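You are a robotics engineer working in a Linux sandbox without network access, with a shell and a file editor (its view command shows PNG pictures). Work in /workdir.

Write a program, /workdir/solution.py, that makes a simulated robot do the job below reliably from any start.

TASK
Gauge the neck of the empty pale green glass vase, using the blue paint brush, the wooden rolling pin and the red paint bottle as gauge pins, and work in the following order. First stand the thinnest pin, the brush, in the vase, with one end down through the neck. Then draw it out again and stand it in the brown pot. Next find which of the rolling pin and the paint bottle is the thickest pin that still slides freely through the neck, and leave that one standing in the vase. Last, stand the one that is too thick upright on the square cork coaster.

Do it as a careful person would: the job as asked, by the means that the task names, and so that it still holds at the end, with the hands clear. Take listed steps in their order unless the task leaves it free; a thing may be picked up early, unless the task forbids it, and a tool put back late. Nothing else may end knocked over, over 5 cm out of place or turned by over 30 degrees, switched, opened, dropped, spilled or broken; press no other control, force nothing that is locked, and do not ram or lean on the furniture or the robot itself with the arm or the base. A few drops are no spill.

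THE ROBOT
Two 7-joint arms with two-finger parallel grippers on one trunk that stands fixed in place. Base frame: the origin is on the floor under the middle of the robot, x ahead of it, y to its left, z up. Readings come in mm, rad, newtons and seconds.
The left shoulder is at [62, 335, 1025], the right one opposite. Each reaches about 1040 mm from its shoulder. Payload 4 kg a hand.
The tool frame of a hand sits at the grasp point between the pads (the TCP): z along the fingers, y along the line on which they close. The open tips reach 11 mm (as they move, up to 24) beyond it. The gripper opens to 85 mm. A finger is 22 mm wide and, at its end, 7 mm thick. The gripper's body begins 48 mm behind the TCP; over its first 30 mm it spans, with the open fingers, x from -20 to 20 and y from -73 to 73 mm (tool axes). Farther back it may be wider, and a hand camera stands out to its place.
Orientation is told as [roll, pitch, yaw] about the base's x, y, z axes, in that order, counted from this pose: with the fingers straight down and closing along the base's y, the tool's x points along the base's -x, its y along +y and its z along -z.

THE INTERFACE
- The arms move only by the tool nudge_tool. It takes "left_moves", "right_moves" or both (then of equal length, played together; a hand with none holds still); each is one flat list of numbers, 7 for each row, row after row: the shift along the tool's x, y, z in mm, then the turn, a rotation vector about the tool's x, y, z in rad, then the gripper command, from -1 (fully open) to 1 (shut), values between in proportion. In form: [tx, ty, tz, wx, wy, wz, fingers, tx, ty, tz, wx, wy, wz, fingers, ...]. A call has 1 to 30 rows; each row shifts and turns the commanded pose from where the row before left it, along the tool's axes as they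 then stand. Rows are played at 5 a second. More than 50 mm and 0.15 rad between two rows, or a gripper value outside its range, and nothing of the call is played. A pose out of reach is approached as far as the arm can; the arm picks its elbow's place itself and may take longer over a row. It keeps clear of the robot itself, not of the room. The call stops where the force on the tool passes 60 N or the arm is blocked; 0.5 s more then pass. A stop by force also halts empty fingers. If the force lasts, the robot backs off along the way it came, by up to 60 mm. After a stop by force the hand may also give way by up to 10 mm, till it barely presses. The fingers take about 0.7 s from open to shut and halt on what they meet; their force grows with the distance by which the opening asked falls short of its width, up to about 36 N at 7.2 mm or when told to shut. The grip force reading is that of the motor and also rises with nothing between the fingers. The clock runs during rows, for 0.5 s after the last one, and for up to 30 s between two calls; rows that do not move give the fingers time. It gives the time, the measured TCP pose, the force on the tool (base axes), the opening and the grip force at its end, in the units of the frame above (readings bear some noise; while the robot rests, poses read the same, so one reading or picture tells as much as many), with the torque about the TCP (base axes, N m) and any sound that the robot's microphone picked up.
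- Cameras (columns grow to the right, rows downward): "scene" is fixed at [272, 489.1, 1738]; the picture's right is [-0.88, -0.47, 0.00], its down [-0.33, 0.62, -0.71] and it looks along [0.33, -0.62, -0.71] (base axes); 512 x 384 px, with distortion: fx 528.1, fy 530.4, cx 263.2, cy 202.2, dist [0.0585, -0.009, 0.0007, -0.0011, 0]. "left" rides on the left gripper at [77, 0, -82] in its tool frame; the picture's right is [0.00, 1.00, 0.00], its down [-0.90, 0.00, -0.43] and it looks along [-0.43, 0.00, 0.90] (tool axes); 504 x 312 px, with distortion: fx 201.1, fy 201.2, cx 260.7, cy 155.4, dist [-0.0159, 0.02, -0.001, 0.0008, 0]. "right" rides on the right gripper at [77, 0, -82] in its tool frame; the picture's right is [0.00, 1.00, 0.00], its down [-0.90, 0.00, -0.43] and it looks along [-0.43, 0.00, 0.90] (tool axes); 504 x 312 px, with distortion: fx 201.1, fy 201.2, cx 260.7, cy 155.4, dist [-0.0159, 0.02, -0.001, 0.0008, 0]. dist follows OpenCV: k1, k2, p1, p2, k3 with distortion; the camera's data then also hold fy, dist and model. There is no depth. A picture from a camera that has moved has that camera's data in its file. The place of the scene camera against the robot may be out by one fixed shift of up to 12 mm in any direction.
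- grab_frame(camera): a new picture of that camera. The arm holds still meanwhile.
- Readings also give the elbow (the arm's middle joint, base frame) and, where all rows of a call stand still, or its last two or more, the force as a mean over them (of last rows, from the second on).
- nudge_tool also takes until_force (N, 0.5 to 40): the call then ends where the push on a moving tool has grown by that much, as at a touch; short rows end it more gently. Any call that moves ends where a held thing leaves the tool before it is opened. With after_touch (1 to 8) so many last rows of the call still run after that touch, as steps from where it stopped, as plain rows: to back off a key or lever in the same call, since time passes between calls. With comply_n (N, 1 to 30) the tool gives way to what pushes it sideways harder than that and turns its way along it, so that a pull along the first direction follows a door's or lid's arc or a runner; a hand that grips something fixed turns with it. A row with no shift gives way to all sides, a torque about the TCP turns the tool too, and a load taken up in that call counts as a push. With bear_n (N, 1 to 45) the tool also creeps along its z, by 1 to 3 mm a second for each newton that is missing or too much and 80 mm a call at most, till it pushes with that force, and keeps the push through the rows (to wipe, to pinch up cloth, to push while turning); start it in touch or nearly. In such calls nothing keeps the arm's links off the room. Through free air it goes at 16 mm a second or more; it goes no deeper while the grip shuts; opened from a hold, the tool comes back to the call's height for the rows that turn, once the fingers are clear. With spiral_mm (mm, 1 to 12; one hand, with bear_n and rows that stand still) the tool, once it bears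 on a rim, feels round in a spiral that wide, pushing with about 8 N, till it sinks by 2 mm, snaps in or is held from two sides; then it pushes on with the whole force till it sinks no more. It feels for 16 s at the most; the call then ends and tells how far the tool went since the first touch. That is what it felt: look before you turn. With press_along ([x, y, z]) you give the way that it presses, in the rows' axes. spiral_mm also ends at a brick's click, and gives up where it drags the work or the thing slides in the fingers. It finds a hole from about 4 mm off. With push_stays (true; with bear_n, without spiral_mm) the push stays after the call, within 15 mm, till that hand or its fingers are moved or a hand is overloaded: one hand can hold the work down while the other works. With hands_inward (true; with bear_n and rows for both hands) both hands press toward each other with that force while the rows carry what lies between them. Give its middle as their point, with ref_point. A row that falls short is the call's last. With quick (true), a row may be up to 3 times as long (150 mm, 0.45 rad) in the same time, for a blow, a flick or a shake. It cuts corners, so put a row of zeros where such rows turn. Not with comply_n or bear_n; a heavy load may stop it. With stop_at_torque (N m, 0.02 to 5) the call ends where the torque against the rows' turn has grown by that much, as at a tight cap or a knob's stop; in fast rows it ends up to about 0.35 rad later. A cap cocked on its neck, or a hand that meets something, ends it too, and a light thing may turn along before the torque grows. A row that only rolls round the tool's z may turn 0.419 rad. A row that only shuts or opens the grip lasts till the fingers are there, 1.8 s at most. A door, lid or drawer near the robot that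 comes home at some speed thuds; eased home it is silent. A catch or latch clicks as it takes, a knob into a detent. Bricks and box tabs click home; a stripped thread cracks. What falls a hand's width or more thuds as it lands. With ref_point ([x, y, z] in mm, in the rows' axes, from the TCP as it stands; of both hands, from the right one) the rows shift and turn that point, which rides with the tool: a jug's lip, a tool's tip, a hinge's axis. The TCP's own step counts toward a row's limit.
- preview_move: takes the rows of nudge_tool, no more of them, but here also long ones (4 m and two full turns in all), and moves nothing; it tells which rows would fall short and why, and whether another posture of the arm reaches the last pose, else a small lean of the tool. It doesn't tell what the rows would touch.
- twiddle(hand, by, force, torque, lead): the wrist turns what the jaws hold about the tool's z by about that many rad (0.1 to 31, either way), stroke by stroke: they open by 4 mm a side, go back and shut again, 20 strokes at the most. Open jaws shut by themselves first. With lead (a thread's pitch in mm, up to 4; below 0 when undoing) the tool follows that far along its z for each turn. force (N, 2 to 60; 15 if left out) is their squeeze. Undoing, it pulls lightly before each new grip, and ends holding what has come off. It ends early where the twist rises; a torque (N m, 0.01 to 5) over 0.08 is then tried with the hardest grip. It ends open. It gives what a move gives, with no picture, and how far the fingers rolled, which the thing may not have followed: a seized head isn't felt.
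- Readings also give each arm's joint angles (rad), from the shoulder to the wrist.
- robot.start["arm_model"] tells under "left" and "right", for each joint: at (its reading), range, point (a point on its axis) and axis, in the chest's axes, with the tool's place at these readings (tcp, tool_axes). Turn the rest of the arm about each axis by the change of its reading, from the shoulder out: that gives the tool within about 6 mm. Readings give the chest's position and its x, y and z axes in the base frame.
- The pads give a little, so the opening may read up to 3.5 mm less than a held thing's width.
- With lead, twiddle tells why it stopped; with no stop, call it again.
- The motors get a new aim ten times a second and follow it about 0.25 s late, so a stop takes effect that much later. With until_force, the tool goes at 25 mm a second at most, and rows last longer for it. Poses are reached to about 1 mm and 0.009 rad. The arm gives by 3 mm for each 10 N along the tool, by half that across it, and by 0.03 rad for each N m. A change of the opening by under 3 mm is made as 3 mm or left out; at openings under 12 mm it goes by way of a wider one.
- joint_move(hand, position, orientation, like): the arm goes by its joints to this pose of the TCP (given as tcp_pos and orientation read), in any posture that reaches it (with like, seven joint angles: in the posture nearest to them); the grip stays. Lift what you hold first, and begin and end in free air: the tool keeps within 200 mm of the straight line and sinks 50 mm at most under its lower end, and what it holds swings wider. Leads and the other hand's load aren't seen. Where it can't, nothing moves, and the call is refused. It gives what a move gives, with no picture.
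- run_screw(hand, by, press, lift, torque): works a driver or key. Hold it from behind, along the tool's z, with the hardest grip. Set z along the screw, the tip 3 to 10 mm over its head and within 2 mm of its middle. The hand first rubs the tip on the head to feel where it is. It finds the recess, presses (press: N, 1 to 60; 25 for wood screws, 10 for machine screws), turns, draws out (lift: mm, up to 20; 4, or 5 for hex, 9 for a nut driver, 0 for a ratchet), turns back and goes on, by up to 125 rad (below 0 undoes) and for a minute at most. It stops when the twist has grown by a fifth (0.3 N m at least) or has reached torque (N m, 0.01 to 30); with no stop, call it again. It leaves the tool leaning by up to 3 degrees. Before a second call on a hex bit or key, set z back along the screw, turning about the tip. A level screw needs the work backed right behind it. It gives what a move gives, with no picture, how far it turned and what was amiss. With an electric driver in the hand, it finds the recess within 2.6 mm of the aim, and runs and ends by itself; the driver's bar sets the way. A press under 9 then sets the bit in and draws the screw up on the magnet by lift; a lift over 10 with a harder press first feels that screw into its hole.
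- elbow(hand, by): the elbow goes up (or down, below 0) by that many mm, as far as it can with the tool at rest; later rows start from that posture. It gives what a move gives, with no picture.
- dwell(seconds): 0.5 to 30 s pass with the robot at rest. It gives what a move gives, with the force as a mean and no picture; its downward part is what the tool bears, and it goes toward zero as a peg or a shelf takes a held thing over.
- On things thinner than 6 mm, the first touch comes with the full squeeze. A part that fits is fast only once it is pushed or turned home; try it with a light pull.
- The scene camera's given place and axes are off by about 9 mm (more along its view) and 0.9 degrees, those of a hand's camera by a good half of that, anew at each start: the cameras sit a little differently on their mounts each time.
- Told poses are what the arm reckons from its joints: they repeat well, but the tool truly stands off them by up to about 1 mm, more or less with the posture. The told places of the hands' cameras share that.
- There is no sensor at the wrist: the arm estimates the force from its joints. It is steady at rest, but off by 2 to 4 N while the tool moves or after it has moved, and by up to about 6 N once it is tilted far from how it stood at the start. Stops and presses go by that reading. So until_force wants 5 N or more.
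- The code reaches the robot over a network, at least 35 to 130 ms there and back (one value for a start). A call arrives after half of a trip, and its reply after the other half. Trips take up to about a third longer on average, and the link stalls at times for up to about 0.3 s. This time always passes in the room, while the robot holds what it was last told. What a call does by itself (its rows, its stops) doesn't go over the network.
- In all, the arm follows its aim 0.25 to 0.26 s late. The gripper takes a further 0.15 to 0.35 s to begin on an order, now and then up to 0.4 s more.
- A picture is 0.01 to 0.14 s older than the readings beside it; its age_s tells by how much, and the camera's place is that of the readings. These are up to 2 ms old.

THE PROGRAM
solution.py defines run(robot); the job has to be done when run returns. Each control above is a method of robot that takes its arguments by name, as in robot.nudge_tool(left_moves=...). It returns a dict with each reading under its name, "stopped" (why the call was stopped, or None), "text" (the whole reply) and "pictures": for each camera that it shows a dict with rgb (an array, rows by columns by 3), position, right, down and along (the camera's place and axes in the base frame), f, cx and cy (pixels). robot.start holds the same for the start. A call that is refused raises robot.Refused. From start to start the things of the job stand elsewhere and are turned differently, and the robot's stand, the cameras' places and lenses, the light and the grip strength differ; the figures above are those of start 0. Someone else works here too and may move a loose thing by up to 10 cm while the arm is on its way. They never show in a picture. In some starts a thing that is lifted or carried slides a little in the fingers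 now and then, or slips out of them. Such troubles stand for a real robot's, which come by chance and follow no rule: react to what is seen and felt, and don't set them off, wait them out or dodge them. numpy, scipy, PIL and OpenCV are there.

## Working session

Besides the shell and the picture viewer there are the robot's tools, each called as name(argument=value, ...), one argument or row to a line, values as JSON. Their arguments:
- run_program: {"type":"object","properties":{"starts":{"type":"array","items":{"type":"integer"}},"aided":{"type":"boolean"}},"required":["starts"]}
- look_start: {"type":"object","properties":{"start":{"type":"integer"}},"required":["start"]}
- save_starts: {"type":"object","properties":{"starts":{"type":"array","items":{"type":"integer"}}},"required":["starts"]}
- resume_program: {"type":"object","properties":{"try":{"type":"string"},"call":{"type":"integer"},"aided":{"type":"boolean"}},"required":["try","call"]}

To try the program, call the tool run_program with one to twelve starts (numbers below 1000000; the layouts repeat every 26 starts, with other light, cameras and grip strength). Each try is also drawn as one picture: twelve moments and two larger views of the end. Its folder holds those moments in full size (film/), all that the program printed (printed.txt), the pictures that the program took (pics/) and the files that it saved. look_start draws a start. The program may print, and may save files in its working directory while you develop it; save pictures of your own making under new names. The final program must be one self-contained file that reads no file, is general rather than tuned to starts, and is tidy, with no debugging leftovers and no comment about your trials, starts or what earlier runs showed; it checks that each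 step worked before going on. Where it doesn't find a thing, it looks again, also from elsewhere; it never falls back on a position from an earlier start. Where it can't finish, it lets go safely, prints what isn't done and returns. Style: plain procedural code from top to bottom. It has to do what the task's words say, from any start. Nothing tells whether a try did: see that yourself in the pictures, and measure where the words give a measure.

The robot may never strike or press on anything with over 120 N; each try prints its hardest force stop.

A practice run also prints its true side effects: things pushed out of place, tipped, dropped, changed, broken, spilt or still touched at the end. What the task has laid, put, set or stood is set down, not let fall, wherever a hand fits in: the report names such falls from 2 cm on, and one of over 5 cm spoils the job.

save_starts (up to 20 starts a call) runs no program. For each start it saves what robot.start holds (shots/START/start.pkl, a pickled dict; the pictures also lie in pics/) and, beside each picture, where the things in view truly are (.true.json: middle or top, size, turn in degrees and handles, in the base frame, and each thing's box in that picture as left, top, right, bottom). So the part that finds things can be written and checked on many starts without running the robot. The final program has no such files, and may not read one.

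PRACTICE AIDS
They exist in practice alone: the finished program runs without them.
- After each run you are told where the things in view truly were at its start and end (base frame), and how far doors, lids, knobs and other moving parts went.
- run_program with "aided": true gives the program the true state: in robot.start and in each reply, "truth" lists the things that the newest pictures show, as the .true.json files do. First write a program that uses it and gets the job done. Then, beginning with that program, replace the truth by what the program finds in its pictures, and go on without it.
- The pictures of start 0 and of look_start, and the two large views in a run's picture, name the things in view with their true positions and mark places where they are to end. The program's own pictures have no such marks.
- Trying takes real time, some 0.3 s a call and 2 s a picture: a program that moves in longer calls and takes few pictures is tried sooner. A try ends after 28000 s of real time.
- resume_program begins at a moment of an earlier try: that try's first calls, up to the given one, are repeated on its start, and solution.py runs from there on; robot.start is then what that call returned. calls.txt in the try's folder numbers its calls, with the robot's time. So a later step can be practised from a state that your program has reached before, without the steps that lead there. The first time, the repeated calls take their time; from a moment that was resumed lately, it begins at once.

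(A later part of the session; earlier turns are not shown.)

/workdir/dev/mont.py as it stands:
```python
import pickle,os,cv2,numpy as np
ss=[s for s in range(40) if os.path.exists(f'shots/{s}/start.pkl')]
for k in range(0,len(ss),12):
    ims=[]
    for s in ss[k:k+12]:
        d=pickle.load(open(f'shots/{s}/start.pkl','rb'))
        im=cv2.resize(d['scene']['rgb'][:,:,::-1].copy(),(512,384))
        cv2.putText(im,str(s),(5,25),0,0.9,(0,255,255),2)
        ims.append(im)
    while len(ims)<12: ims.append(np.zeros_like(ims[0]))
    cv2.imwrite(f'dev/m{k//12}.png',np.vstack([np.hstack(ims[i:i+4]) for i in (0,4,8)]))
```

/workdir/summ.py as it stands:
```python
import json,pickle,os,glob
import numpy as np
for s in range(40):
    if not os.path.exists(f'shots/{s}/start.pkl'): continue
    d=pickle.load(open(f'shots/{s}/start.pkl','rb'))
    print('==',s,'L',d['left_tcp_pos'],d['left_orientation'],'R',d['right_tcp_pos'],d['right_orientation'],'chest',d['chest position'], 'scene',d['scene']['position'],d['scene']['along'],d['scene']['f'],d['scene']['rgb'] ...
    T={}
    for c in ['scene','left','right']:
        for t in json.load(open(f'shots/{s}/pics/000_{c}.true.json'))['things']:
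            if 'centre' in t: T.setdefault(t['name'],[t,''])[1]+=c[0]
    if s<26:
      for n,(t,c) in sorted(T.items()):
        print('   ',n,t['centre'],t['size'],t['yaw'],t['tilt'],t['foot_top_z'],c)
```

```bash
cd /workdir && mv summ.py dev/ && sed -i "s/d\['scene'\]/d['pictures']['scene']/g; s/d\['left'\]/d['pictures']['left']/g" dev/summ.py dev/mont.py && python3 dev/summ.py; python3 dev/mont.py
```

```text
== 0 L [367.5, 81.4, 1157.7] [0.0, 0.0, 0.0] R [327.2, -185.5, 1185.7] [0.0, 0.0, 0.0] chest [-0.1, 0.0, 1024.7] scene [ 272.   489.1 1738. ] [ 0.3327 -0.6237 -0.7074] 528.1 (384, 512, 3) 201.1 (312, 504, 3)
    cork coaster [919.0, -138.0, 932.0] [90.0, 90.0, 4.0] 57.0 0 [930.0, 934.0] slr
    daisy vase [510.0, 98.0, 998.0] [88.0, 84.0, 136.0] -116.0 0 [930.0, 1066.0] slr
    glazed pot [525.0, -130.0, 965.0] [70.0, 70.0, 70.0] 143.0 0 [930.0, 1000.0] slr
    paint bottle [805.0, -281.0, 1016.0] [50.0, 50.0, 172.0] -137.0 0 [930.0, 1102.0] slr
    paint brush [686.0, -14.0, 934.0] [230.0, 8.0, 9.0] -143.0 0 [929.0, 939.0] slr
    rolling pin [764.0, -127.0, 947.0] [280.0, 34.0, 34.0] -124.0 0 [930.0, 964.0] slr
== 1 L [429.1, 164.5, 1134.8] [0.0, 0.0, 0.0] R [398.2, -229.0, 1135.2] [0.0, 0.002, -0.002] chest [0.1, -0.1, 1024.8] scene [ 756.4  415.2 1778.6] [-0.2359 -0.4983 -0.8343] 475.8 (384, 512, 3) 201.1 (312, 504, 3)
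    bunch of daisies [694.0, 424.0, 948.0] [347.0, 233.0, 400.0] -45.0 0 [748.0, 1148.0] slr
    cork coaster [828.0, -148.0, 932.0] [90.0, 90.0, 4.0] -170.0 0 [930.0, 934.0] slr
    daisy vase [571.0, 179.0, 998.0] [88.0, 84.0, 136.0] -12.0 0 [930.0, 1066.0] slr
    glazed pot [474.0, 40.0, 965.0] [70.0, 70.0, 70.0] 178.0 0 [930.0, 1000.0] slr
    paint bottle [740.0, -276.0, 1016.0] [50.0, 50.0, 172.0] 169.0 0 [930.0, 1102.0] slr
    paint brush [610.0, -58.0, 934.0] [230.0, 8.0, 9.0] -124.0 0 [929.0, 939.0] slr
    rolling pin [648.0, -113.0, 947.0] [280.0, 34.0, 34.0] -139.0 0 [930.0, 964.0] slr
== 2 L [338.0, 165.4, 1176.5] [0.002, 0.002, 0.002] R [402.7, -222.1, 1134.9] [0.0, 0.0, 0.0] chest [-0.1, -0.1, 1024.8] scene [ 376.2  698.1 1525.7] [ 0.3048 -0.7995 -0.5176] 528.6 (384, 512, 3) 201.1 (312, 504, 3)
    cork coaster [718.0, -68.0, 932.0] [90.0, 90.0, 4.0] 34.0 0 [930.0, 934.0] slr
    daisy vase [639.0, 166.0, 998.0] [88.0, 84.0, 136.0] -55.0 0 [930.0, 1066.0] slr
    glazed pot [476.0, 12.0, 965.0] [70.0, 70.0, 70.0] -177.0 0 [930.0, 1000.0] slr
    paint bottle [764.0, -187.0, 1016.0] [50.0, 50.0, 172.0] 177.0 0 [930.0, 1102.0] slr
    paint brush [650.0, 9.0, 934.0] [230.0, 8.0, 9.0] -148.0 0 [929.0, 939.0] slr
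    rolling pin [862.0, 38.0, 947.0] [280.0, 34.0, 34.0] 144.0 9 [927.0, 967.0] slr
== 3 L [403.4, 220.6, 1135.0] [0.0, 0.0, 0.0] R [319.3, -565.3, 1134.8] [0.0, 0.0, 0.0] chest [-0.0, -0.1, 1024.8] scene [ 473.3  494.1 1827.9] [ 0.2006 -0.5362 -0.8199] 483.1 (384, 512, 3) 201.1 (312, 504, 3)
    cork coaster [799.0, -169.0, 932.0] [90.0, 90.0, 4.0] -23.0 0 [930.0, 934.0] slr
    daisy vase [663.0, 258.0, 998.0] [88.0, 84.0, 136.0] -162.0 0 [930.0, 1066.0] slr
    glazed pot [487.0, 131.0, 965.0] [70.0, 70.0, 70.0] 131.0 0 [930.0, 1000.0] slr
    paint bottle [951.0, -46.0, 1016.0] [50.0, 50.0, 172.0] -131.0 0 [930.0, 1102.0] slr
    paint brush [678.0, -162.0, 933.0] [230.0, 8.0, 9.0] -47.0 30 [927.0, 940.0] slr
    rolling pin [760.0, 73.0, 947.0] [280.0, 34.0, 34.0] 82.0 0 [930.0, 964.0] slr
== 4 L [347.1, 145.2, 1196.4] [0.0, 0.0, 0.0] R [422.8, -180.3, 1135.2] [0.0, 0.0, 0.0] chest [-0.1, -0.1, 1024.8] scene [1079.7  156.  1714.7] [-0.5242 -0.2466 -0.8151] 400.9 (384, 512, 3) 201.1 (312, 504, 3)
    cork coaster [832.0, -86.0, 932.0] [90.0, 90.0, 4.0] -20.0 0 [930.0, 934.0] slr
    daisy vase [636.0, 98.0, 998.0] [88.0, 84.0, 136.0] -18.0 0 [930.0, 1066.0] slr
    glazed pot [540.0, 26.0, 965.0] [70.0, 70.0, 70.0] 64.0 0 [930.0, 1000.0] slr
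    paint bottle [792.0, -255.0, 1016.0] [50.0, 50.0, 172.0] -162.0 0 [930.0, 1102.0] slr
    paint brush [664.0, -20.0, 934.0] [230.0, 8.0, 9.0] -130.0 0 [929.0, 939.0] slr
    rolling pin [815.0, 84.0, 947.0] [280.0, 34.0, 34.0] 126.0 10 [927.0, 967.0] slr
== 5 L [407.7, 213.2, 1135.3] [0.0, 0.0, 0.002] R [359.5, -111.5, 1192.4] [0.0, -0.001, 0.0] chest [0.1, -0.2, 1024.8] scene [ 939.6  444.  1797.8] [-0.3341 -0.511  -0.792 ] 525.6 (384, 512, 3) 201.1 (312, 504, 3)
    bunch of daisies [694.0, 495.0, 948.0] [347.0, 233.0, 400.0] -45.0 0 [748.0, 1148.0] slr
    cork coaster [931.0, -68.0, 932.0] [90.0, 90.0, 4.0] -121.0 0 [930.0, 934.0] slr
    daisy vase [575.0, 124.0, 998.0] [88.0, 84.0, 136.0] -126.0 0 [930.0, 1066.0] slr
    glazed pot [412.0, 112.0, 965.0] [70.0, 70.0, 70.0] 124.0 0 [930.0, 1000.0] slr
    paint bottle [695.0, -114.0, 1016.0] [50.0, 50.0, 172.0] -150.0 0 [930.0, 1102.0] slr
    paint brush [608.0, 28.0, 934.0] [230.0, 8.0, 9.0] 45.0 0 [929.0, 939.0] slr
    rolling pin [688.0, 29.0, 947.0] [280.0, 34.0, 34.0] -131.0 0 [930.0, 964.0] slr
== 6 L [351.6, 133.9, 1174.7] [-0.002, 0.0, 0.002] R [345.3, -149.4, 1166.3] [0.0, 0.0, 0.002] chest [0.1, 0.0, 1024.7] scene [1110.3  340.  1667.4] [-0.5569 -0.3959 -0.7301] 448.6 (384, 512, 3) 201.1 (312, 504, 3)
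    cork coaster [880.0, -187.0, 932.0] [90.0, 90.0, 4.0] 141.0 0 [930.0, 934.0] slr
    daisy vase [674.0, 284.0, 998.0] [88.0, 84.0, 136.0] -150.0 0 [930.0, 1066.0] slr
    glazed pot [529.0, 69.0, 965.0] [70.0, 70.0, 70.0] 44.0 0 [930.0, 1000.0] slr
    paint bottle [790.0, -94.0, 1016.0] [50.0, 50.0, 172.0] 15.0 0 [930.0, 1102.0] slr
    paint brush [652.0, 24.0, 934.0] [230.0, 8.0, 9.0] 12.0 0 [929.0, 939.0] slr
    rolling pin [778.0, 0.0, 947.0] [280.0, 34.0, 34.0] 45.0 0 [930.0, 964.0] slr
== 7 L [441.2, 129.1, 1135.2] [0.0, 0.0, 0.0] R [409.3, -209.7, 1135.5] [0.0, -0.002, -0.002] chest [-0.1, 0.1, 1024.8] scene [ 971.3  268.6 1742.1] [-0.3974 -0.3863 -0.8324] 522.8 (384, 512, 3) 201.1 (312, 504, 3)
    cork coaster [861.0, -119.0, 932.0] [90.0, 90.0, 4.0] -65.0 0 [930.0, 934.0] slr
    daisy vase [729.0, 120.0, 998.0] [88.0, 84.0, 136.0] -51.0 0 [930.0, 1066.0] slr
    glazed pot [581.0, 77.0, 965.0] [70.0, 70.0, 70.0] 100.0 0 [930.0, 1000.0] slr
    paint bottle [790.0, -266.0, 1016.0] [50.0, 50.0, 172.0] -24.0 0 [930.0, 1102.0] slr
    paint brush [644.0, -102.0, 934.0] [230.0, 8.0, 9.0] 61.0 0 [929.0, 939.0] slr
    rolling pin [778.0, -70.0, 947.0] [280.0, 34.0, 34.0] 45.0 0 [930.0, 964.0] slr
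== 8 L [348.1, 142.0, 1184.1] [0.0, 0.0, 0.0] R [346.8, -146.3, 1183.3] [0.0, 0.0, 0.002] chest [0.1, -0.1, 1025.0] scene [ 235.2 -653.1 1553.5] [ 0.548   0.6955 -0.4647] 528.6 (384, 512, 3) 201.1 (312, 504, 3)
    cork coaster [944.0, -109.0, 932.0] [90.0, 90.0, 4.0] 102.0 0 [930.0, 934.0] slr
    daisy vase [649.0, 265.0, 998.0] [88.0, 84.0, 136.0] 56.0 0 [930.0, 1066.0] slr
    glazed pot [554.0, 106.0, 965.0] [70.0, 70.0, 70.0] 7.0 0 [930.0, 1000.0] slr
    paint bottle [801.0, -168.0, 1016.0] [50.0, 50.0, 172.0] -109.0 0 [930.0, 1102.0] slr
    paint brush [652.0, 113.0, 934.0] [230.0, 8.0, 9.0] 137.0 0 [929.0, 939.0] slr
    rolling pin [812.0, 13.0, 947.0] [280.0, 34.0, 34.0] -124.0 0 [930.0, 964.0] slr
== 9 L [430.7, 160.9, 1135.1] [0.0, 0.0, 0.0] R [407.3, -212.9, 1168.3] [0.002, 0.0, 0.0] chest [-0.0, 0.1, 1024.8] scene [1062.   277.9 1710.2] [-0.5561 -0.3535 -0.7522] 430.6 (384, 512, 3) 201.1 (312, 504, 3)
    bunch of daisies [694.0, 424.0, 948.0] [347.0, 233.0, 400.0] -45.0 0 [748.0, 1148.0] slr
    cork coaster [847.0, -62.0, 932.0] [90.0, 90.0, 4.0] -31.0 0 [930.0, 934.0] slr
    daisy vase [573.0, 128.0, 998.0] [88.0, 84.0, 136.0] 126.0 0 [930.0, 1066.0] slr
    glazed pot [392.0, 29.0, 965.0] [70.0, 70.0, 70.0] -134.0 0 [930.0, 1000.0] slr
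    paint bottle [648.0, -215.0, 1016.0] [50.0, 50.0, 172.0] 125.0 0 [930.0, 1102.0] slr
    paint brush [689.0, 52.0, 934.0] [230.0, 8.0, 9.0] 67.0 0 [929.0, 939.0] slr
    rolling pin [707.0, -70.0, 947.0] [280.0, 34.0, 34.0] 45.0 0 [930.0, 964.0] slr
== 10 L [353.4, 128.7, 1197.3] [0.0, 0.0, 0.0] R [390.4, -242.9, 1187.8] [0.002, -0.001, 0.0] chest [0.1, -0.0, 1024.9] scene [ 587.8  489.8 1832.1] [-0.0594 -0.5457 -0.8359] 415.7 (384, 512, 3) 201.1 (312, 504, 3)
    cork coaster [919.0, -113.0, 932.0] [90.0, 90.0, 4.0] -78.0 0 [930.0, 934.0] slr
    daisy vase [629.0, 142.0, 998.0] [88.0, 84.0, 136.0] 119.0 0 [930.0, 1066.0] slr
    glazed pot [395.0, 26.0, 965.0] [70.0, 70.0, 70.0] -127.0 0 [930.0, 1000.0] slr
    paint bottle [714.0, -246.0, 1016.0] [50.0, 50.0, 172.0] 107.0 0 [930.0, 1102.0] slr
    paint brush [524.0, -33.0, 934.0] [230.0, 8.0, 9.0] -113.0 0 [929.0, 939.0] slr
    rolling pin [666.0, -94.0, 947.0] [280.0, 34.0, 34.0] -151.0 0 [930.0, 964.0] slr
== 11 L [368.1, 77.8, 1135.2] [0.0, 0.0, 0.002] R [321.1, -195.7, 1206.8] [0.0, 0.0, 0.002] chest [0.1, 0.0, 1024.7] scene [ 323.5  550.4 1687.4] [ 0.2009 -0.6999 -0.6854] 509.1 (384, 512, 3) 201.1 (312, 504, 3)
    cork coaster [907.0, -154.0, 932.0] [90.0, 90.0, 4.0] 21.0 0 [930.0, 934.0] slr
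    daisy vase [577.0, 164.0, 998.0] [88.0, 84.0, 136.0] -80.0 0 [930.0, 1066.0] slr
    glazed pot [439.0, -30.0, 965.0] [70.0, 70.0, 70.0] -145.0 0 [930.0, 1000.0] slr
    paint bottle [798.0, -197.0, 1016.0] [50.0, 50.0, 172.0] -127.0 0 [930.0, 1102.0] slr
    paint brush [735.0, -96.0, 934.0] [230.0, 8.0, 9.0] -131.0 0 [929.0, 939.0] slr
    rolling pin [667.0, -68.0, 947.0] [280.0, 34.0, 34.0] 47.0 0 [930.0, 964.0] slr
== 12 L [351.1, 134.5, 1171.2] [0.0, 0.0, 0.0] R [430.6, -161.2, 1135.2] [0.0, 0.0, 0.002] chest [0.2, -0.1, 1024.8] scene [ 657.8  540.3 1679.4] [-0.0745 -0.6426 -0.7626] 528.6 (384, 512, 3) 201.1 (312, 504, 3)
    cork coaster [858.0, -105.0, 932.0] [90.0, 90.0, 4.0] 39.0 0 [930.0, 934.0] slr
    daisy vase [667.0, 213.0, 998.0] [88.0, 84.0, 136.0] 7.0 0 [930.0, 1066.0] slr
    glazed pot [527.0, 79.0, 965.0] [70.0, 70.0, 70.0] 155.0 0 [930.0, 1000.0] slr
    paint bottle [767.0, -230.0, 1016.0] [50.0, 50.0, 172.0] -180.0 0 [930.0, 1102.0] slr
    paint brush [653.0, -22.0, 934.0] [230.0, 8.0, 9.0] 47.0 0 [929.0, 939.0] slr
    rolling pin [742.0, -35.0, 947.0] [280.0, 34.0, 34.0] 45.0 0 [930.0, 964.0] slr
== 13 L [419.5, 188.5, 1134.9] [0.0, 0.0, 0.0] R [360.6, -103.4, 1173.4] [0.0, 0.002, 0.0] chest [-0.1, 0.0, 1024.7] scene [ 553.   466.8 1773.2] [ 0.1568 -0.57   -0.8066] 527.7 (384, 512, 3) 201.1 (312, 504, 3)
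    cork coaster [915.0, -119.0, 932.0] [90.0, 90.0, 4.0] -53.0 0 [930.0, 934.0] slr
    daisy vase [598.0, 159.0, 998.0] [88.0, 84.0, 136.0] -86.0 0 [930.0, 1066.0] slr
    glazed pot [540.0, -1.0, 965.0] [70.0, 70.0, 70.0] -141.0 0 [930.0, 1000.0] slr
    paint bottle [905.0, 31.0, 1016.0] [50.0, 50.0, 172.0] 82.0 0 [930.0, 1102.0] slr
    paint brush [679.0, 28.0, 934.0] [230.0, 8.0, 9.0] 45.0 0 [929.0, 939.0] slr
    rolling pin [745.0, 4.0, 947.0] [280.0, 34.0, 34.0] 55.0 0 [930.0, 964.0] slr
== 14 L [347.4, 144.0, 1171.3] [0.0, 0.0, 0.0] R [431.8, -157.7, 1135.2] [0.0, 0.0, 0.0] chest [-0.1, -0.1, 1024.8] scene [ 790.7  523.4 1752.7] [-0.2769 -0.5612 -0.78  ] 475.7 (384, 512, 3) 201.1 (312, 504, 3)
    cork coaster [809.0, -182.0, 932.0] [90.0, 90.0, 4.0] 126.0 0 [930.0, 934.0] slr
    daisy vase [618.0, 146.0, 998.0] [88.0, 84.0, 136.0] 72.0 0 [930.0, 1066.0] slr
    glazed pot [445.0, 123.0, 965.0] [70.0, 70.0, 70.0] 109.0 0 [930.0, 1000.0] slr
    paint bottle [858.0, -36.0, 1016.0] [50.0, 50.0, 172.0] 73.0 0 [930.0, 1102.0] slr
    paint brush [588.0, -91.0, 934.0] [230.0, 8.0, 9.0] -65.0 0 [929.0, 939.0] slr
    rolling pin [738.0, 37.0, 947.0] [280.0, 34.0, 34.0] 49.0 0 [930.0, 964.0] slr
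== 15 L [420.9, 185.1, 1135.0] [0.0, 0.0, 0.0] R [335.2, -169.9, 1195.3] [0.0, 0.0, 0.0] chest [-0.0, -0.0, 1024.9] scene [ 672.4  546.2 1638.3] [-0.1322 -0.6798 -0.7214] 441.8 (384, 512, 3) 201.1 (312, 504, 3)
    bunch of daisies [729.0, 459.0, 948.0] [347.0, 233.0, 400.0] -45.0 0 [748.0, 1148.0] slr
    cork coaster [829.0, -12.0, 932.0] [90.0, 90.0, 4.0] 116.0 0 [930.0, 934.0] slr
    daisy vase [526.0, 124.0, 998.0] [88.0, 84.0, 136.0] -54.0 0 [930.0, 1066.0] slr
    glazed pot [511.0, -23.0, 965.0] [70.0, 70.0, 70.0] 159.0 0 [930.0, 1000.0] slr
    paint bottle [891.0, -165.0, 1016.0] [50.0, 50.0, 172.0] 92.0 0 [930.0, 1102.0] slr
    paint brush [660.0, 86.0, 934.0] [230.0, 8.0, 9.0] 41.0 0 [929.0, 939.0] slr
    rolling pin [655.0, -25.0, 947.0] [280.0, 34.0, 34.0] -134.0 0 [930.0, 964.0] slr
== 16 L [363.1, 99.3, 1164.6] [0.002, 0.0, -0.002] R [343.0, -154.3, 1182.9] [0.0, 0.002, 0.0] chest [-0.0, -0.0, 1024.8] scene [ 208.2  556.1 1633.2] [ 0.3546 -0.7086 -0.61  ] 528.6 (384, 512, 3) 201.1 (312, 504, 3)
    cork coaster [898.0, -126.0, 932.0] [90.0, 90.0, 4.0] -143.0 0 [930.0, 934.0] slr
    daisy vase [501.0, 111.0, 998.0] [88.0, 84.0, 136.0] -33.0 0 [930.0, 1066.0] slr
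    glazed pot [489.0, -24.0, 965.0] [70.0, 70.0, 70.0] 34.0 0 [930.0, 1000.0] slr
    paint bottle [729.0, -251.0, 1016.0] [50.0, 50.0, 172.0] -93.0 0 [930.0, 1102.0] slr
    paint brush [570.0, -45.0, 934.0] [230.0, 8.0, 9.0] 42.0 0 [929.0, 939.0] slr
    rolling pin [707.0, -70.0, 947.0] [280.0, 34.0, 34.0] 45.0 0 [930.0, 964.0] slr
== 17 L [368.7, 69.2, 1181.1] [0.0, 0.002, -0.002] R [331.0, -178.9, 1204.6] [0.0, 0.0, 0.0] chest [0.1, -0.1, 1024.7] scene [1043.6  194.4 1666.2] [-0.5813 -0.2888 -0.7608] 443.0 (384, 512, 3) 201.1 (312, 504, 3)
    cork coaster [777.0, -186.0, 932.0] [90.0, 90.0, 4.0] -144.0 0 [930.0, 934.0] slr
    daisy vase [641.0, 180.0, 998.0] [88.0, 84.0, 136.0] 46.0 0 [930.0, 1066.0] slr
    glazed pot [553.0, -71.0, 965.0] [70.0, 70.0, 70.0] 100.0 0 [930.0, 1000.0] slr
    paint bottle [706.0, -303.0, 1016.0] [50.0, 50.0, 172.0] 168.0 0 [930.0, 1102.0] slr
    paint brush [709.0, -71.0, 934.0] [230.0, 8.0, 9.0] -135.0 0 [929.0, 939.0] slr
    rolling pin [742.0, -106.0, 947.0] [280.0, 34.0, 34.0] 45.0 0 [930.0, 964.0] slr
== 18 L [360.3, 106.3, 1181.3] [0.0, 0.0, 0.0] R [395.9, -233.8, 1177.4] [0.0, -0.002, 0.002] chest [0.1, 0.1, 1024.6] scene [ 343.3  410.9 1762. ] [ 0.317  -0.5649 -0.7619] 528.6 (384, 512, 3) 201.1 (312, 504, 3)
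    cork coaster [911.0, -117.0, 932.0] [90.0, 90.0, 4.0] -60.0 0 [930.0, 934.0] slr
    daisy vase [671.0, 148.0, 998.0] [88.0, 84.0, 136.0] -133.0 0 [930.0, 1066.0] slr
    glazed pot [580.0, 82.0, 965.0] [70.0, 70.0, 70.0] 1.0 0 [930.0, 1000.0] slr
    paint bottle [769.0, -238.0, 1016.0] [50.0, 50.0, 172.0] -130.0 0 [930.0, 1102.0] slr
    paint brush [595.0, -51.0, 934.0] [230.0, 8.0, 9.0] 46.0 0 [929.0, 939.0] slr
    rolling pin [670.0, -44.0, 947.0] [280.0, 34.0, 34.0] 44.0 0 [930.0, 964.0] slr
== 19 L [340.0, 160.5, 1191.6] [-0.002, 0.0, 0.002] R [346.0, -148.4, 1164.8] [0.0, -0.002, 0.0] chest [-0.0, 0.0, 1024.8] scene [ 276.1  728.3 1996.3] [ 0.1679 -0.6617 -0.7307] 528.6 (384, 512, 3) 201.1 (312, 504, 3)
    cork coaster [702.0, -295.0, 932.0] [90.0, 90.0, 4.0] -124.0 0 [930.0, 934.0] slr
    daisy vase [626.0, 188.0, 998.0] [88.0, 84.0, 136.0] 52.0 0 [930.0, 1066.0] slr
    glazed pot [395.0, 74.0, 965.0] [70.0, 70.0, 70.0] -172.0 0 [930.0, 1000.0] slr
    paint bottle [682.0, -177.0, 1016.0] [50.0, 50.0, 172.0] -129.0 0 [930.0, 1102.0] slr
    paint brush [528.0, 25.0, 934.0] [230.0, 8.0, 9.0] 59.0 0 [929.0, 939.0] slr
    rolling pin [780.0, -39.0, 947.0] [280.0, 34.0, 34.0] 124.0 0 [930.0, 964.0] slr
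== 20 L [404.3, 217.6, 1161.6] [-0.002, -0.002, -0.003] R [437.7, -140.5, 1134.9] [0.0, 0.0, 0.0] chest [-0.0, 0.2, 1025.0] scene [ 934.3  415.1 1745.5] [-0.3841 -0.4588 -0.8012] 528.6 (384, 512, 3) 201.1 (312, 504, 3)
    bunch of daisies [694.0, 495.0, 948.0] [347.0, 233.0, 400.0] -45.0 0 [748.0, 1148.0] slr
    cork coaster [837.0, -66.0, 932.0] [90.0, 90.0, 4.0] 68.0 0 [930.0, 934.0] slr
    daisy vase [642.0, 214.0, 998.0] [88.0, 84.0, 136.0] -60.0 0 [930.0, 1066.0] slr
    glazed pot [484.0, 179.0, 965.0] [70.0, 70.0, 70.0] -32.0 0 [930.0, 1000.0] slr
    paint bottle [722.0, -94.0, 1016.0] [50.0, 50.0, 172.0] -29.0 0 [930.0, 1102.0] slr
    paint brush [562.0, 2.0, 934.0] [230.0, 8.0, 9.0] 72.0 0 [929.0, 939.0] slr
    rolling pin [707.0, 0.0, 947.0] [280.0, 34.0, 34.0] 45.0 0 [930.0, 964.0] slr
== 21 L [339.3, 161.4, 1179.3] [-0.002, 0.0, -0.002] R [408.1, -212.1, 1162.1] [0.0, -0.002, 0.0] chest [-0.0, 0.0, 1024.7] scene [ 711.2  590.3 1677. ] [-0.1286 -0.6778 -0.7239] 505.1 (384, 512, 3) 201.1 (312, 504, 3)
    cork coaster [897.0, -131.0, 932.0] [90.0, 90.0, 4.0] -9.0 0 [930.0, 934.0] slr
    daisy vase [613.0, 199.0, 998.0] [88.0, 84.0, 136.0] 72.0 0 [930.0, 1066.0] slr
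    glazed pot [503.0, 98.0, 965.0] [70.0, 70.0, 70.0] 107.0 0 [930.0, 1000.0] slr
    paint bottle [824.0, -243.0, 1016.0] [50.0, 50.0, 172.0] -155.0 0 [930.0, 1102.0] slr
    paint brush [621.0, 55.0, 934.0] [230.0, 8.0, 9.0] 45.0 0 [929.0, 939.0] slr
    rolling pin [658.0, -62.0, 947.0] [280.0, 34.0, 34.0] -161.0 0 [930.0, 964.0] slr
== 22 L [442.2, 126.3, 1135.2] [0.0, 0.0, 0.0] R [328.8, -182.7, 1204.5] [0.0, 0.002, -0.004] chest [-0.1, 0.1, 1024.8] scene [1035.7  173.  1722.9] [-0.5484 -0.2306 -0.8038] 429.6 (384, 512, 3) 201.1 (312, 504, 3)
    bunch of daisies [659.0, 459.0, 948.0] [347.0, 233.0, 400.0] -45.0 0 [748.0, 1148.0] slr
    cork coaster [827.0, -80.0, 932.0] [90.0, 90.0, 4.0] -136.0 0 [930.0, 934.0] slr
    daisy vase [556.0, 183.0, 998.0] [88.0, 84.0, 136.0] 91.0 0 [930.0, 1066.0] slr
    glazed pot [411.0, 29.0, 965.0] [70.0, 70.0, 70.0] 135.0 0 [930.0, 1000.0] slr
    paint bottle [727.0, -250.0, 1016.0] [50.0, 50.0, 172.0] 132.0 0 [930.0, 1102.0] slr
    paint brush [498.0, -23.0, 934.0] [230.0, 8.0, 9.0] 66.0 0 [929.0, 939.0] slr
    rolling pin [712.0, -114.0, 947.0] [280.0, 34.0, 34.0] 123.0 0 [930.0, 964.0] slr
== 23 L [410.1, 208.0, 1166.6] [0.0, 0.0, 0.002] R [364.1, -94.1, 1181.9] [0.0, 0.0, 0.002] chest [0.1, -0.0, 1024.8] scene [1031.9  406.9 1760.1] [-0.4565 -0.3917 -0.7988] 478.7 (384, 512, 3) 201.1 (312, 504, 3)
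    cork coaster [930.0, 4.0, 932.0] [90.0, 90.0, 4.0] -119.0 0 [930.0, 934.0] slr
    daisy vase [562.0, 248.0, 998.0] [88.0, 84.0, 136.0] -153.0 0 [930.0, 1066.0] slr
    glazed pot [510.0, 124.0, 965.0] [70.0, 70.0, 70.0] 66.0 0 [930.0, 1000.0] slr
    paint bottle [798.0, -206.0, 1016.0] [50.0, 50.0, 172.0] 61.0 0 [930.0, 1102.0] slr
    paint brush [643.0, 64.0, 934.0] [230.0, 8.0, 9.0] 45.0 0 [929.0, 939.0] slr
    rolling pin [757.0, 68.0, 947.0] [280.0, 34.0, 34.0] -140.0 0 [930.0, 964.0] slr
== 24 L [410.9, 206.4, 1135.1] [0.0, -0.002, 0.002] R [420.3, -187.2, 1134.9] [0.0, 0.0, 0.0] chest [0.0, -0.1, 1024.7] scene [ 521.   578.9 1627.8] [-0.005  -0.7349 -0.6782] 528.6 (384, 512, 3) 201.1 (312, 504, 3)
    bunch of daisies [729.0, 460.0, 948.0] [347.0, 233.0, 400.0] -45.0 0 [748.0, 1148.0] slr
    cork coaster [738.0, 118.0, 932.0] [90.0, 90.0, 4.0] 30.0 0 [930.0, 934.0] slr
    daisy vase [561.0, 162.0, 998.0] [88.0, 84.0, 136.0] 58.0 0 [930.0, 1066.0] slr
    glazed pot [516.0, 51.0, 965.0] [70.0, 70.0, 70.0] -47.0 0 [930.0, 1000.0] slr
    paint bottle [767.0, -281.0, 1016.0] [50.0, 50.0, 172.0] 107.0 0 [930.0, 1102.0] slr
    paint brush [572.0, 7.0, 934.0] [230.0, 8.0, 9.0] -143.0 0 [929.0, 939.0] slr
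    rolling pin [781.0, -163.0, 947.0] [280.0, 34.0, 34.0] -45.0 0 [930.0, 964.0] slr
== 26 L [368.4, 76.6, 1135.2] [0.0, 0.0, 0.002] R [308.6, -215.2, 1238.9] [0.0, 0.0, 0.002] chest [-0.1, -0.1, 1024.7] scene [ 476.6  629.3 1658.1] [ 0.0832 -0.7642 -0.6396] 514.0 (384, 512, 3) 201.1 (312, 504, 3)
== 27 L [360.9, 106.4, 1157.7] [0.0, 0.0, 0.002] R [381.0, -256.6, 1171.1] [0.0, 0.002, 0.0] chest [-0.1, 0.1, 1024.9] scene [1065.3  218.  1708.7] [-0.5598 -0.2881 -0.7769] 489.1 (384, 512, 3) 201.1 (312, 504, 3)
== 28 L [357.8, 116.4, 1189.4] [0.0, 0.0, 0.002] R [347.3, -143.9, 1218.1] [0.002, 0.002, -0.002] chest [0.1, 0.0, 1024.8] scene [1085.8  322.9 1697.6] [-0.5425 -0.3743 -0.7521] 430.2 (384, 512, 3) 201.1 (312, 504, 3)
== 29 L [327.9, 185.0, 1205.3] [0.0, 0.0, 0.001] R [319.3, -565.1, 1207.1] [0.0, 0.0, 0.0] chest [0.0, 0.1, 1024.6] scene [ 515.9  713.8 1565.3] [ 0.0516 -0.809  -0.5856] 448.8 (384, 512, 3) 201.1 (312, 504, 3)
== 30 L [350.1, 136.9, 1196.6] [0.0, 0.0, 0.0] R [409.9, -209.0, 1135.6] [0.0, -0.002, 0.002] chest [-0.1, 0.1, 1024.6] scene [ 654.3  512.8 1661.4] [-0.0744 -0.6578 -0.7495] 507.8 (384, 512, 3) 201.1 (312, 504, 3)
== 31 L [415.2, 196.8, 1135.4] [0.0, 0.0, 0.0] R [440.3, -131.7, 1135.3] [0.0, 0.0, -0.002] chest [-0.1, -0.1, 1024.8] scene [ 945.4  401.  1820.4] [-0.3172 -0.4523 -0.8336] 528.6 (384, 512, 3) 201.1 (312, 504, 3)
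== 32 L [420.8, 184.9, 1134.9] [0.0, 0.002, 0.0] R [358.2, -114.8, 1183.8] [0.0, 0.0, 0.0] chest [0.0, 0.2, 1024.9] scene [ 948.   442.  1718.4] [-0.3693 -0.4858 -0.7922] 443.6 (384, 512, 3) 201.1 (312, 504, 3)
== 33 L [358.3, 114.6, 1200.0] [0.002, 0.0, 0.0] R [339.1, -160.8, 1191.5] [-0.002, 0.002, 0.0] chest [0.0, -0.0, 1024.8] scene [ 284.1 -682.5 1508. ] [ 0.4565  0.7408 -0.4928] 528.6 (384, 512, 3) 201.1 (312, 504, 3)
== 34 L [342.7, 153.8, 1200.2] [0.0, 0.0, 0.0] R [418.3, -191.2, 1134.9] [0.0, 0.0, 0.0] chest [-0.1, 0.0, 1024.6] scene [ 272.1 -682.5 1515.8] [ 0.4059  0.8073 -0.4283] 509.1 (384, 512, 3) 201.1 (312, 504, 3)
== 35 L [337.6, 165.2, 1221.7] [0.0, 0.0, 0.0] R [352.9, -130.1, 1171.9] [0.0, 0.0, 0.0] chest [-0.1, -0.0, 1024.6] scene [ 517.7  663.4 1625.6] [-0.0329 -0.7739 -0.6325] 454.4 (384, 512, 3) 201.1 (312, 504, 3)
== 36 L [366.2, 85.5, 1134.8] [0.0, 0.002, 0.002] R [391.5, -240.1, 1177.0] [-0.002, -0.002, 0.0] chest [0.1, -0.1, 1024.8] scene [ 864.4  441.  1804.7] [-0.3085 -0.5266 -0.7922] 448.8 (384, 512, 3) 201.1 (312, 504, 3)
== 37 L [439.6, 134.8, 1134.6] [0.0, 0.0, 0.001] R [395.2, -234.3, 1181.7] [0.0, -0.002, 0.002] chest [0.0, -0.2, 1024.9] scene [ 646.7  482.8 1789.8] [-0.0653 -0.5783 -0.8132] 493.8 (384, 512, 3) 201.1 (312, 504, 3)
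== 38 L [413.2, 202.8, 1135.2] [0.0, 0.0, 0.004] R [347.1, -145.4, 1167.2] [0.0, 0.0, 0.0] chest [0.0, -0.0, 1024.7] scene [ 791.2  587.4 1590.2] [-0.2255 -0.6954 -0.6823] 523.5 (384, 512, 3) 201.1 (312, 504, 3)
== 39 L [402.9, 221.6, 1172.7] [-0.002, 0.0, 0.0] R [353.4, -128.7, 1180.1] [0.0, 0.0, 0.0] chest [0.0, -0.0, 1024.8] scene [ 513.   457.5 1783.3] [ 0.2032 -0.5539 -0.8074] 517.4 (384, 512, 3) 201.1 (312, 504, 3)
```

View /workdir/dev/m0.png

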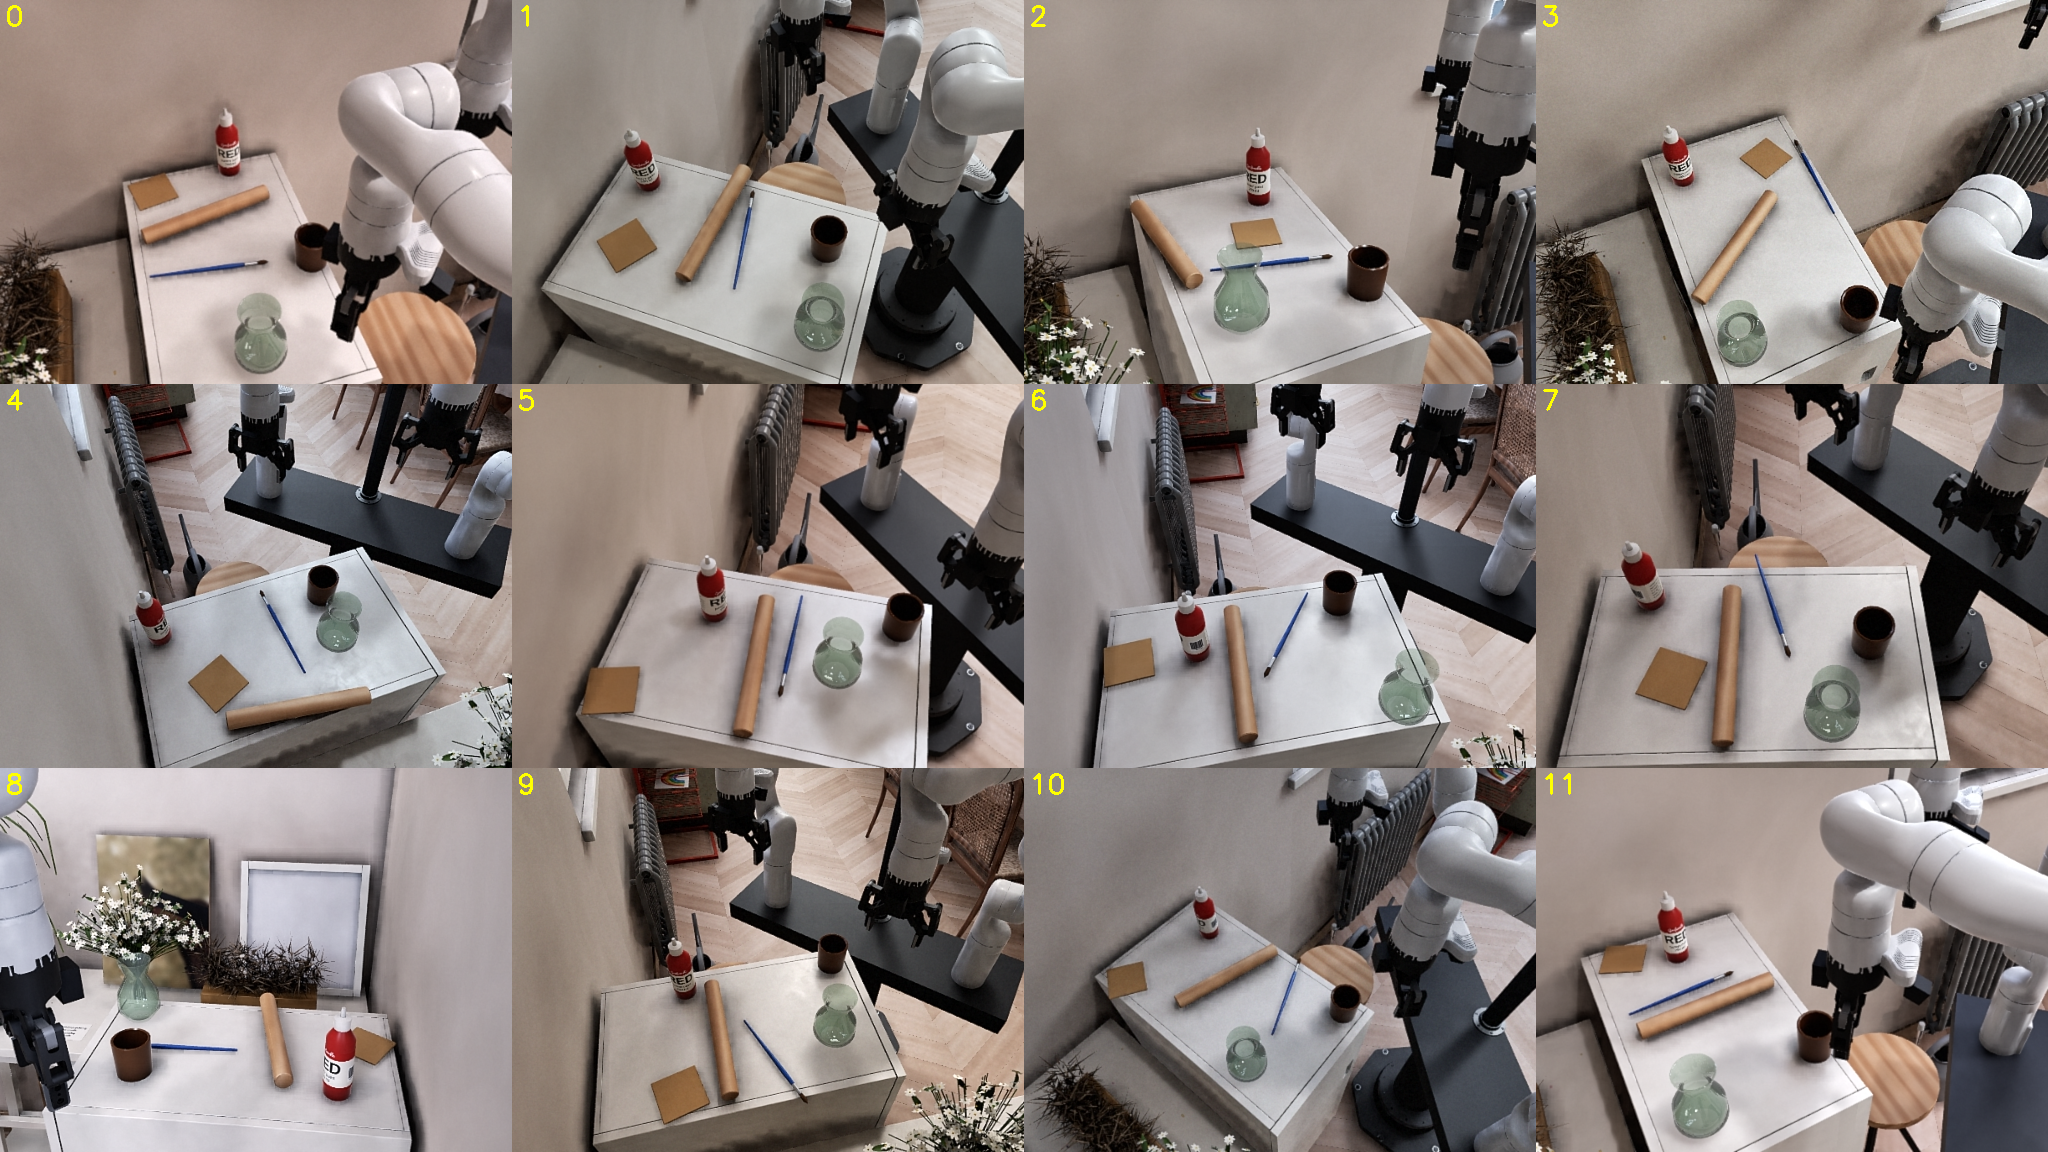

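View /workdir/dev/m1.png

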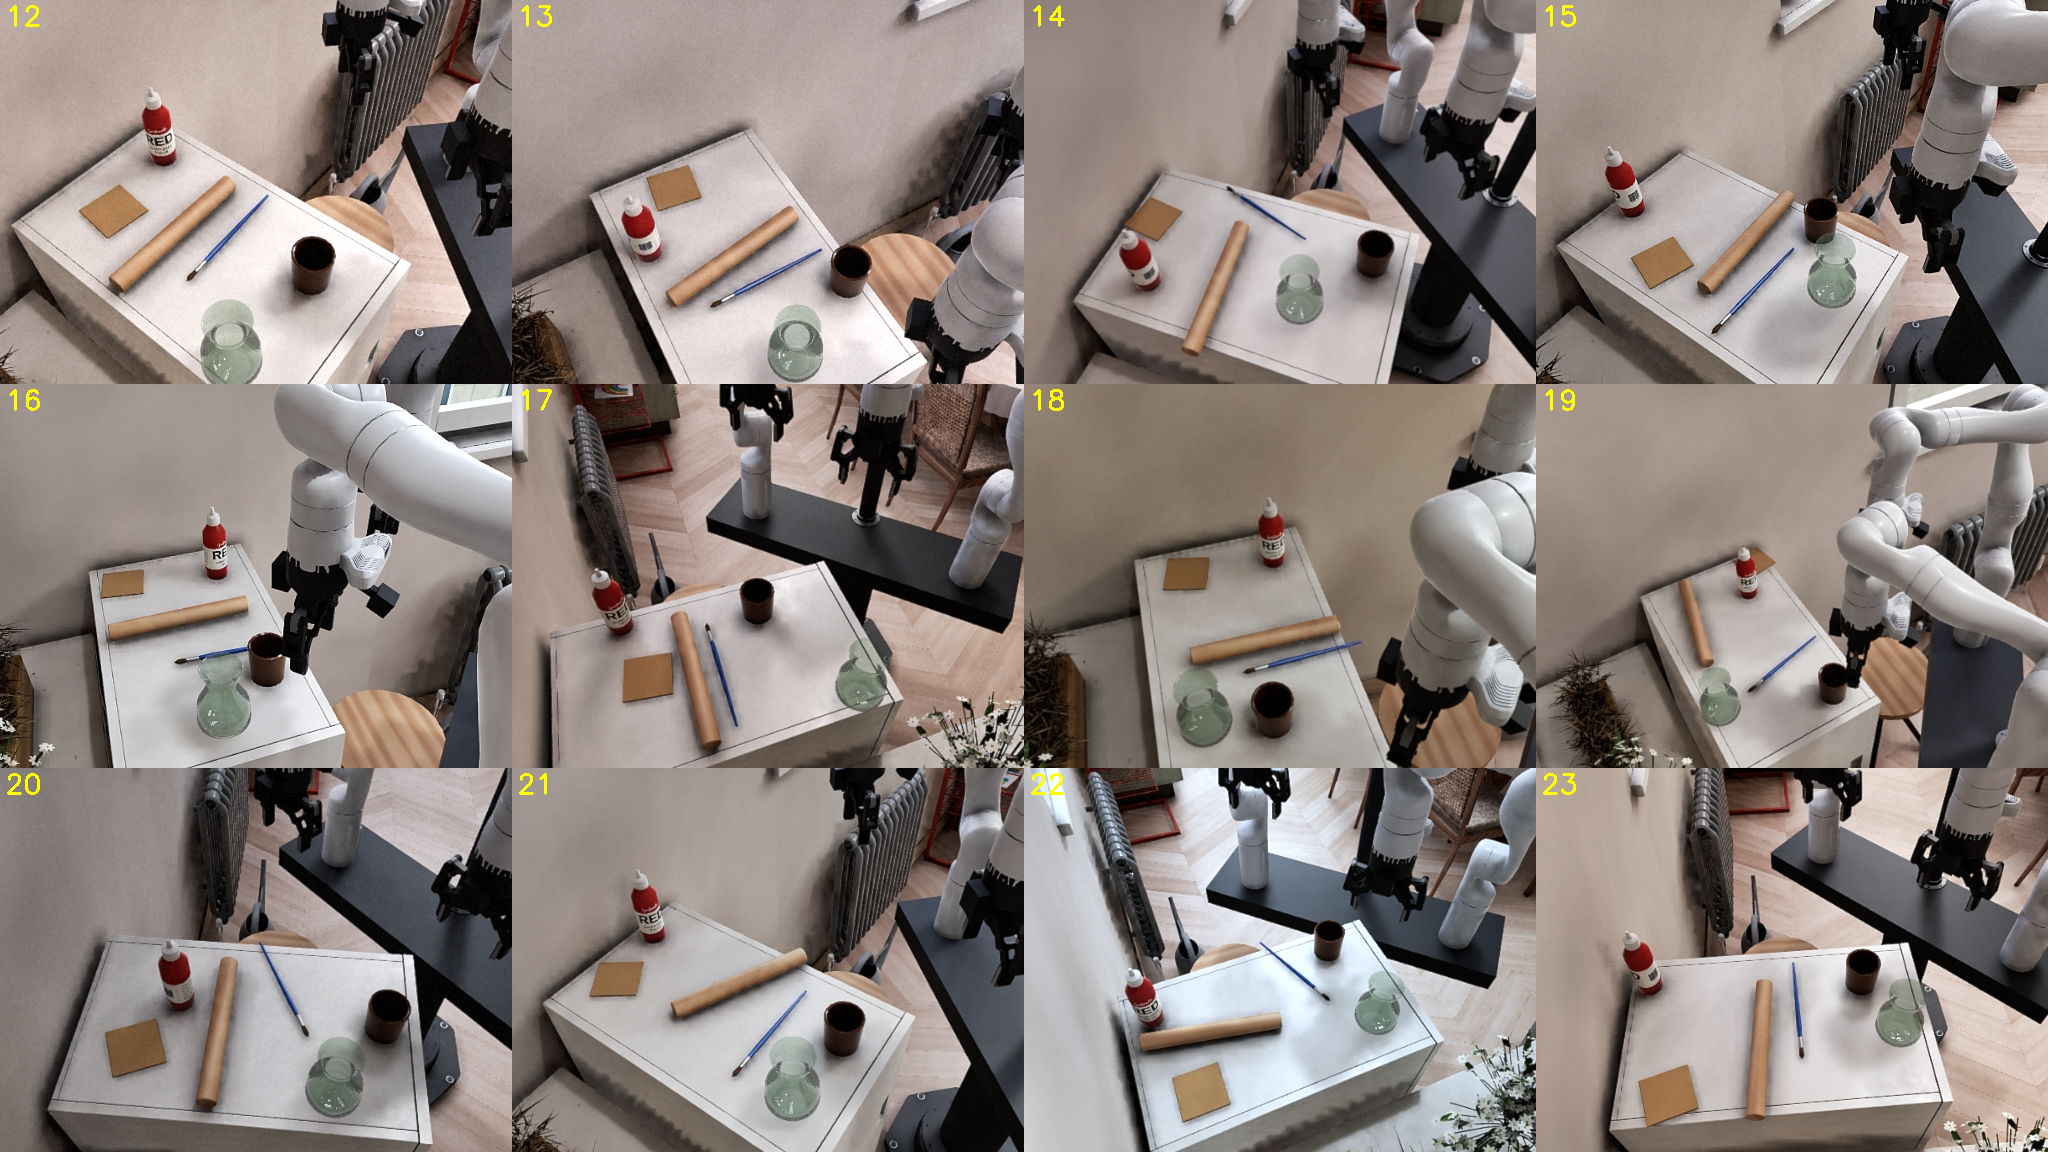

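```bash
cd /workdir && cat > solution.py <<'E'
import numpy as np, pickle, time, os, sys
from scipy.spatial.transform import Rotation as Rot
R0=np.diag([-1.,1,-1])
def pose(r,h):
    return np.array(r[h+'_tcp_pos']), Rot.from_euler('xyz',r[h+'_orientation']).as_matrix()@R0
def rows(p0,Ra,p1,Rb,g=-1):
    w=Rot.from_matrix(Ra.T@Rb).as_rotvec()
    n=int(max(1,np.ceil(np.linalg.norm(p1-p0)/40),np.ceil(np.linalg.norm(w)/0.14)))
    out=[]
    for i in range(n):
        R=Ra@Rot.from_rotvec(w*i/n).as_matrix()
        out+=list(R.T@(p1-p0)/n)+list(w/n)+[g]
    return [float(x) for x in out]
def run(robot):
    print(os.getcwd(), sys.path, os.listdir('.'), [a for a in dir(robot) if not a.startswith('_')])
    r=robot.start
    print(r.get('truth'))
    log=[r]
    def go(h,p,R,g=-1):
        nonlocal r
        p0,Ra=pose(r,h)
        m=rows(p0,Ra,np.array(p,float),R,g)
        t=time.time()
        pv=robot.preview_move(**{h+'_moves':m})
        print('preview',time.time()-t,pv)
        t=time.time()
        r=robot.nudge_tool(**{h+'_moves':m})
        print('nudge',time.time()-t,list(r['pictures']),r['text'],list(r))
        log.append(r)
    def grab(c):
        t=time.time()
        x=robot.grab_frame(camera=c)
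        print('grab',time.time()-t,list(x['pictures']),x['text'][:300],list(x))
        log.append(x)
    E=lambda *a: Rot.from_euler('xyz',a).as_matrix()@R0
    go('left',[550,98,1200],E(0,0,0)); grab('left')
    go('left',[500,98,1150],E(0,0.3,0)); grab('left')
    go('right',[650,-200,1200],E(0,0,0)); grab('right')
    go('right',[650,-150,1100],E(0,0,0)); grab('right'); grab('scene')
    go('right',[650,-150,1100],E(0,0,0),1); grab('right')
    go('right',[650,-150,1200],E(0,0,0),0); grab('right')
    pickle.dump(log,open('log.pkl','wb'))
E
```

```text
(no output)
```

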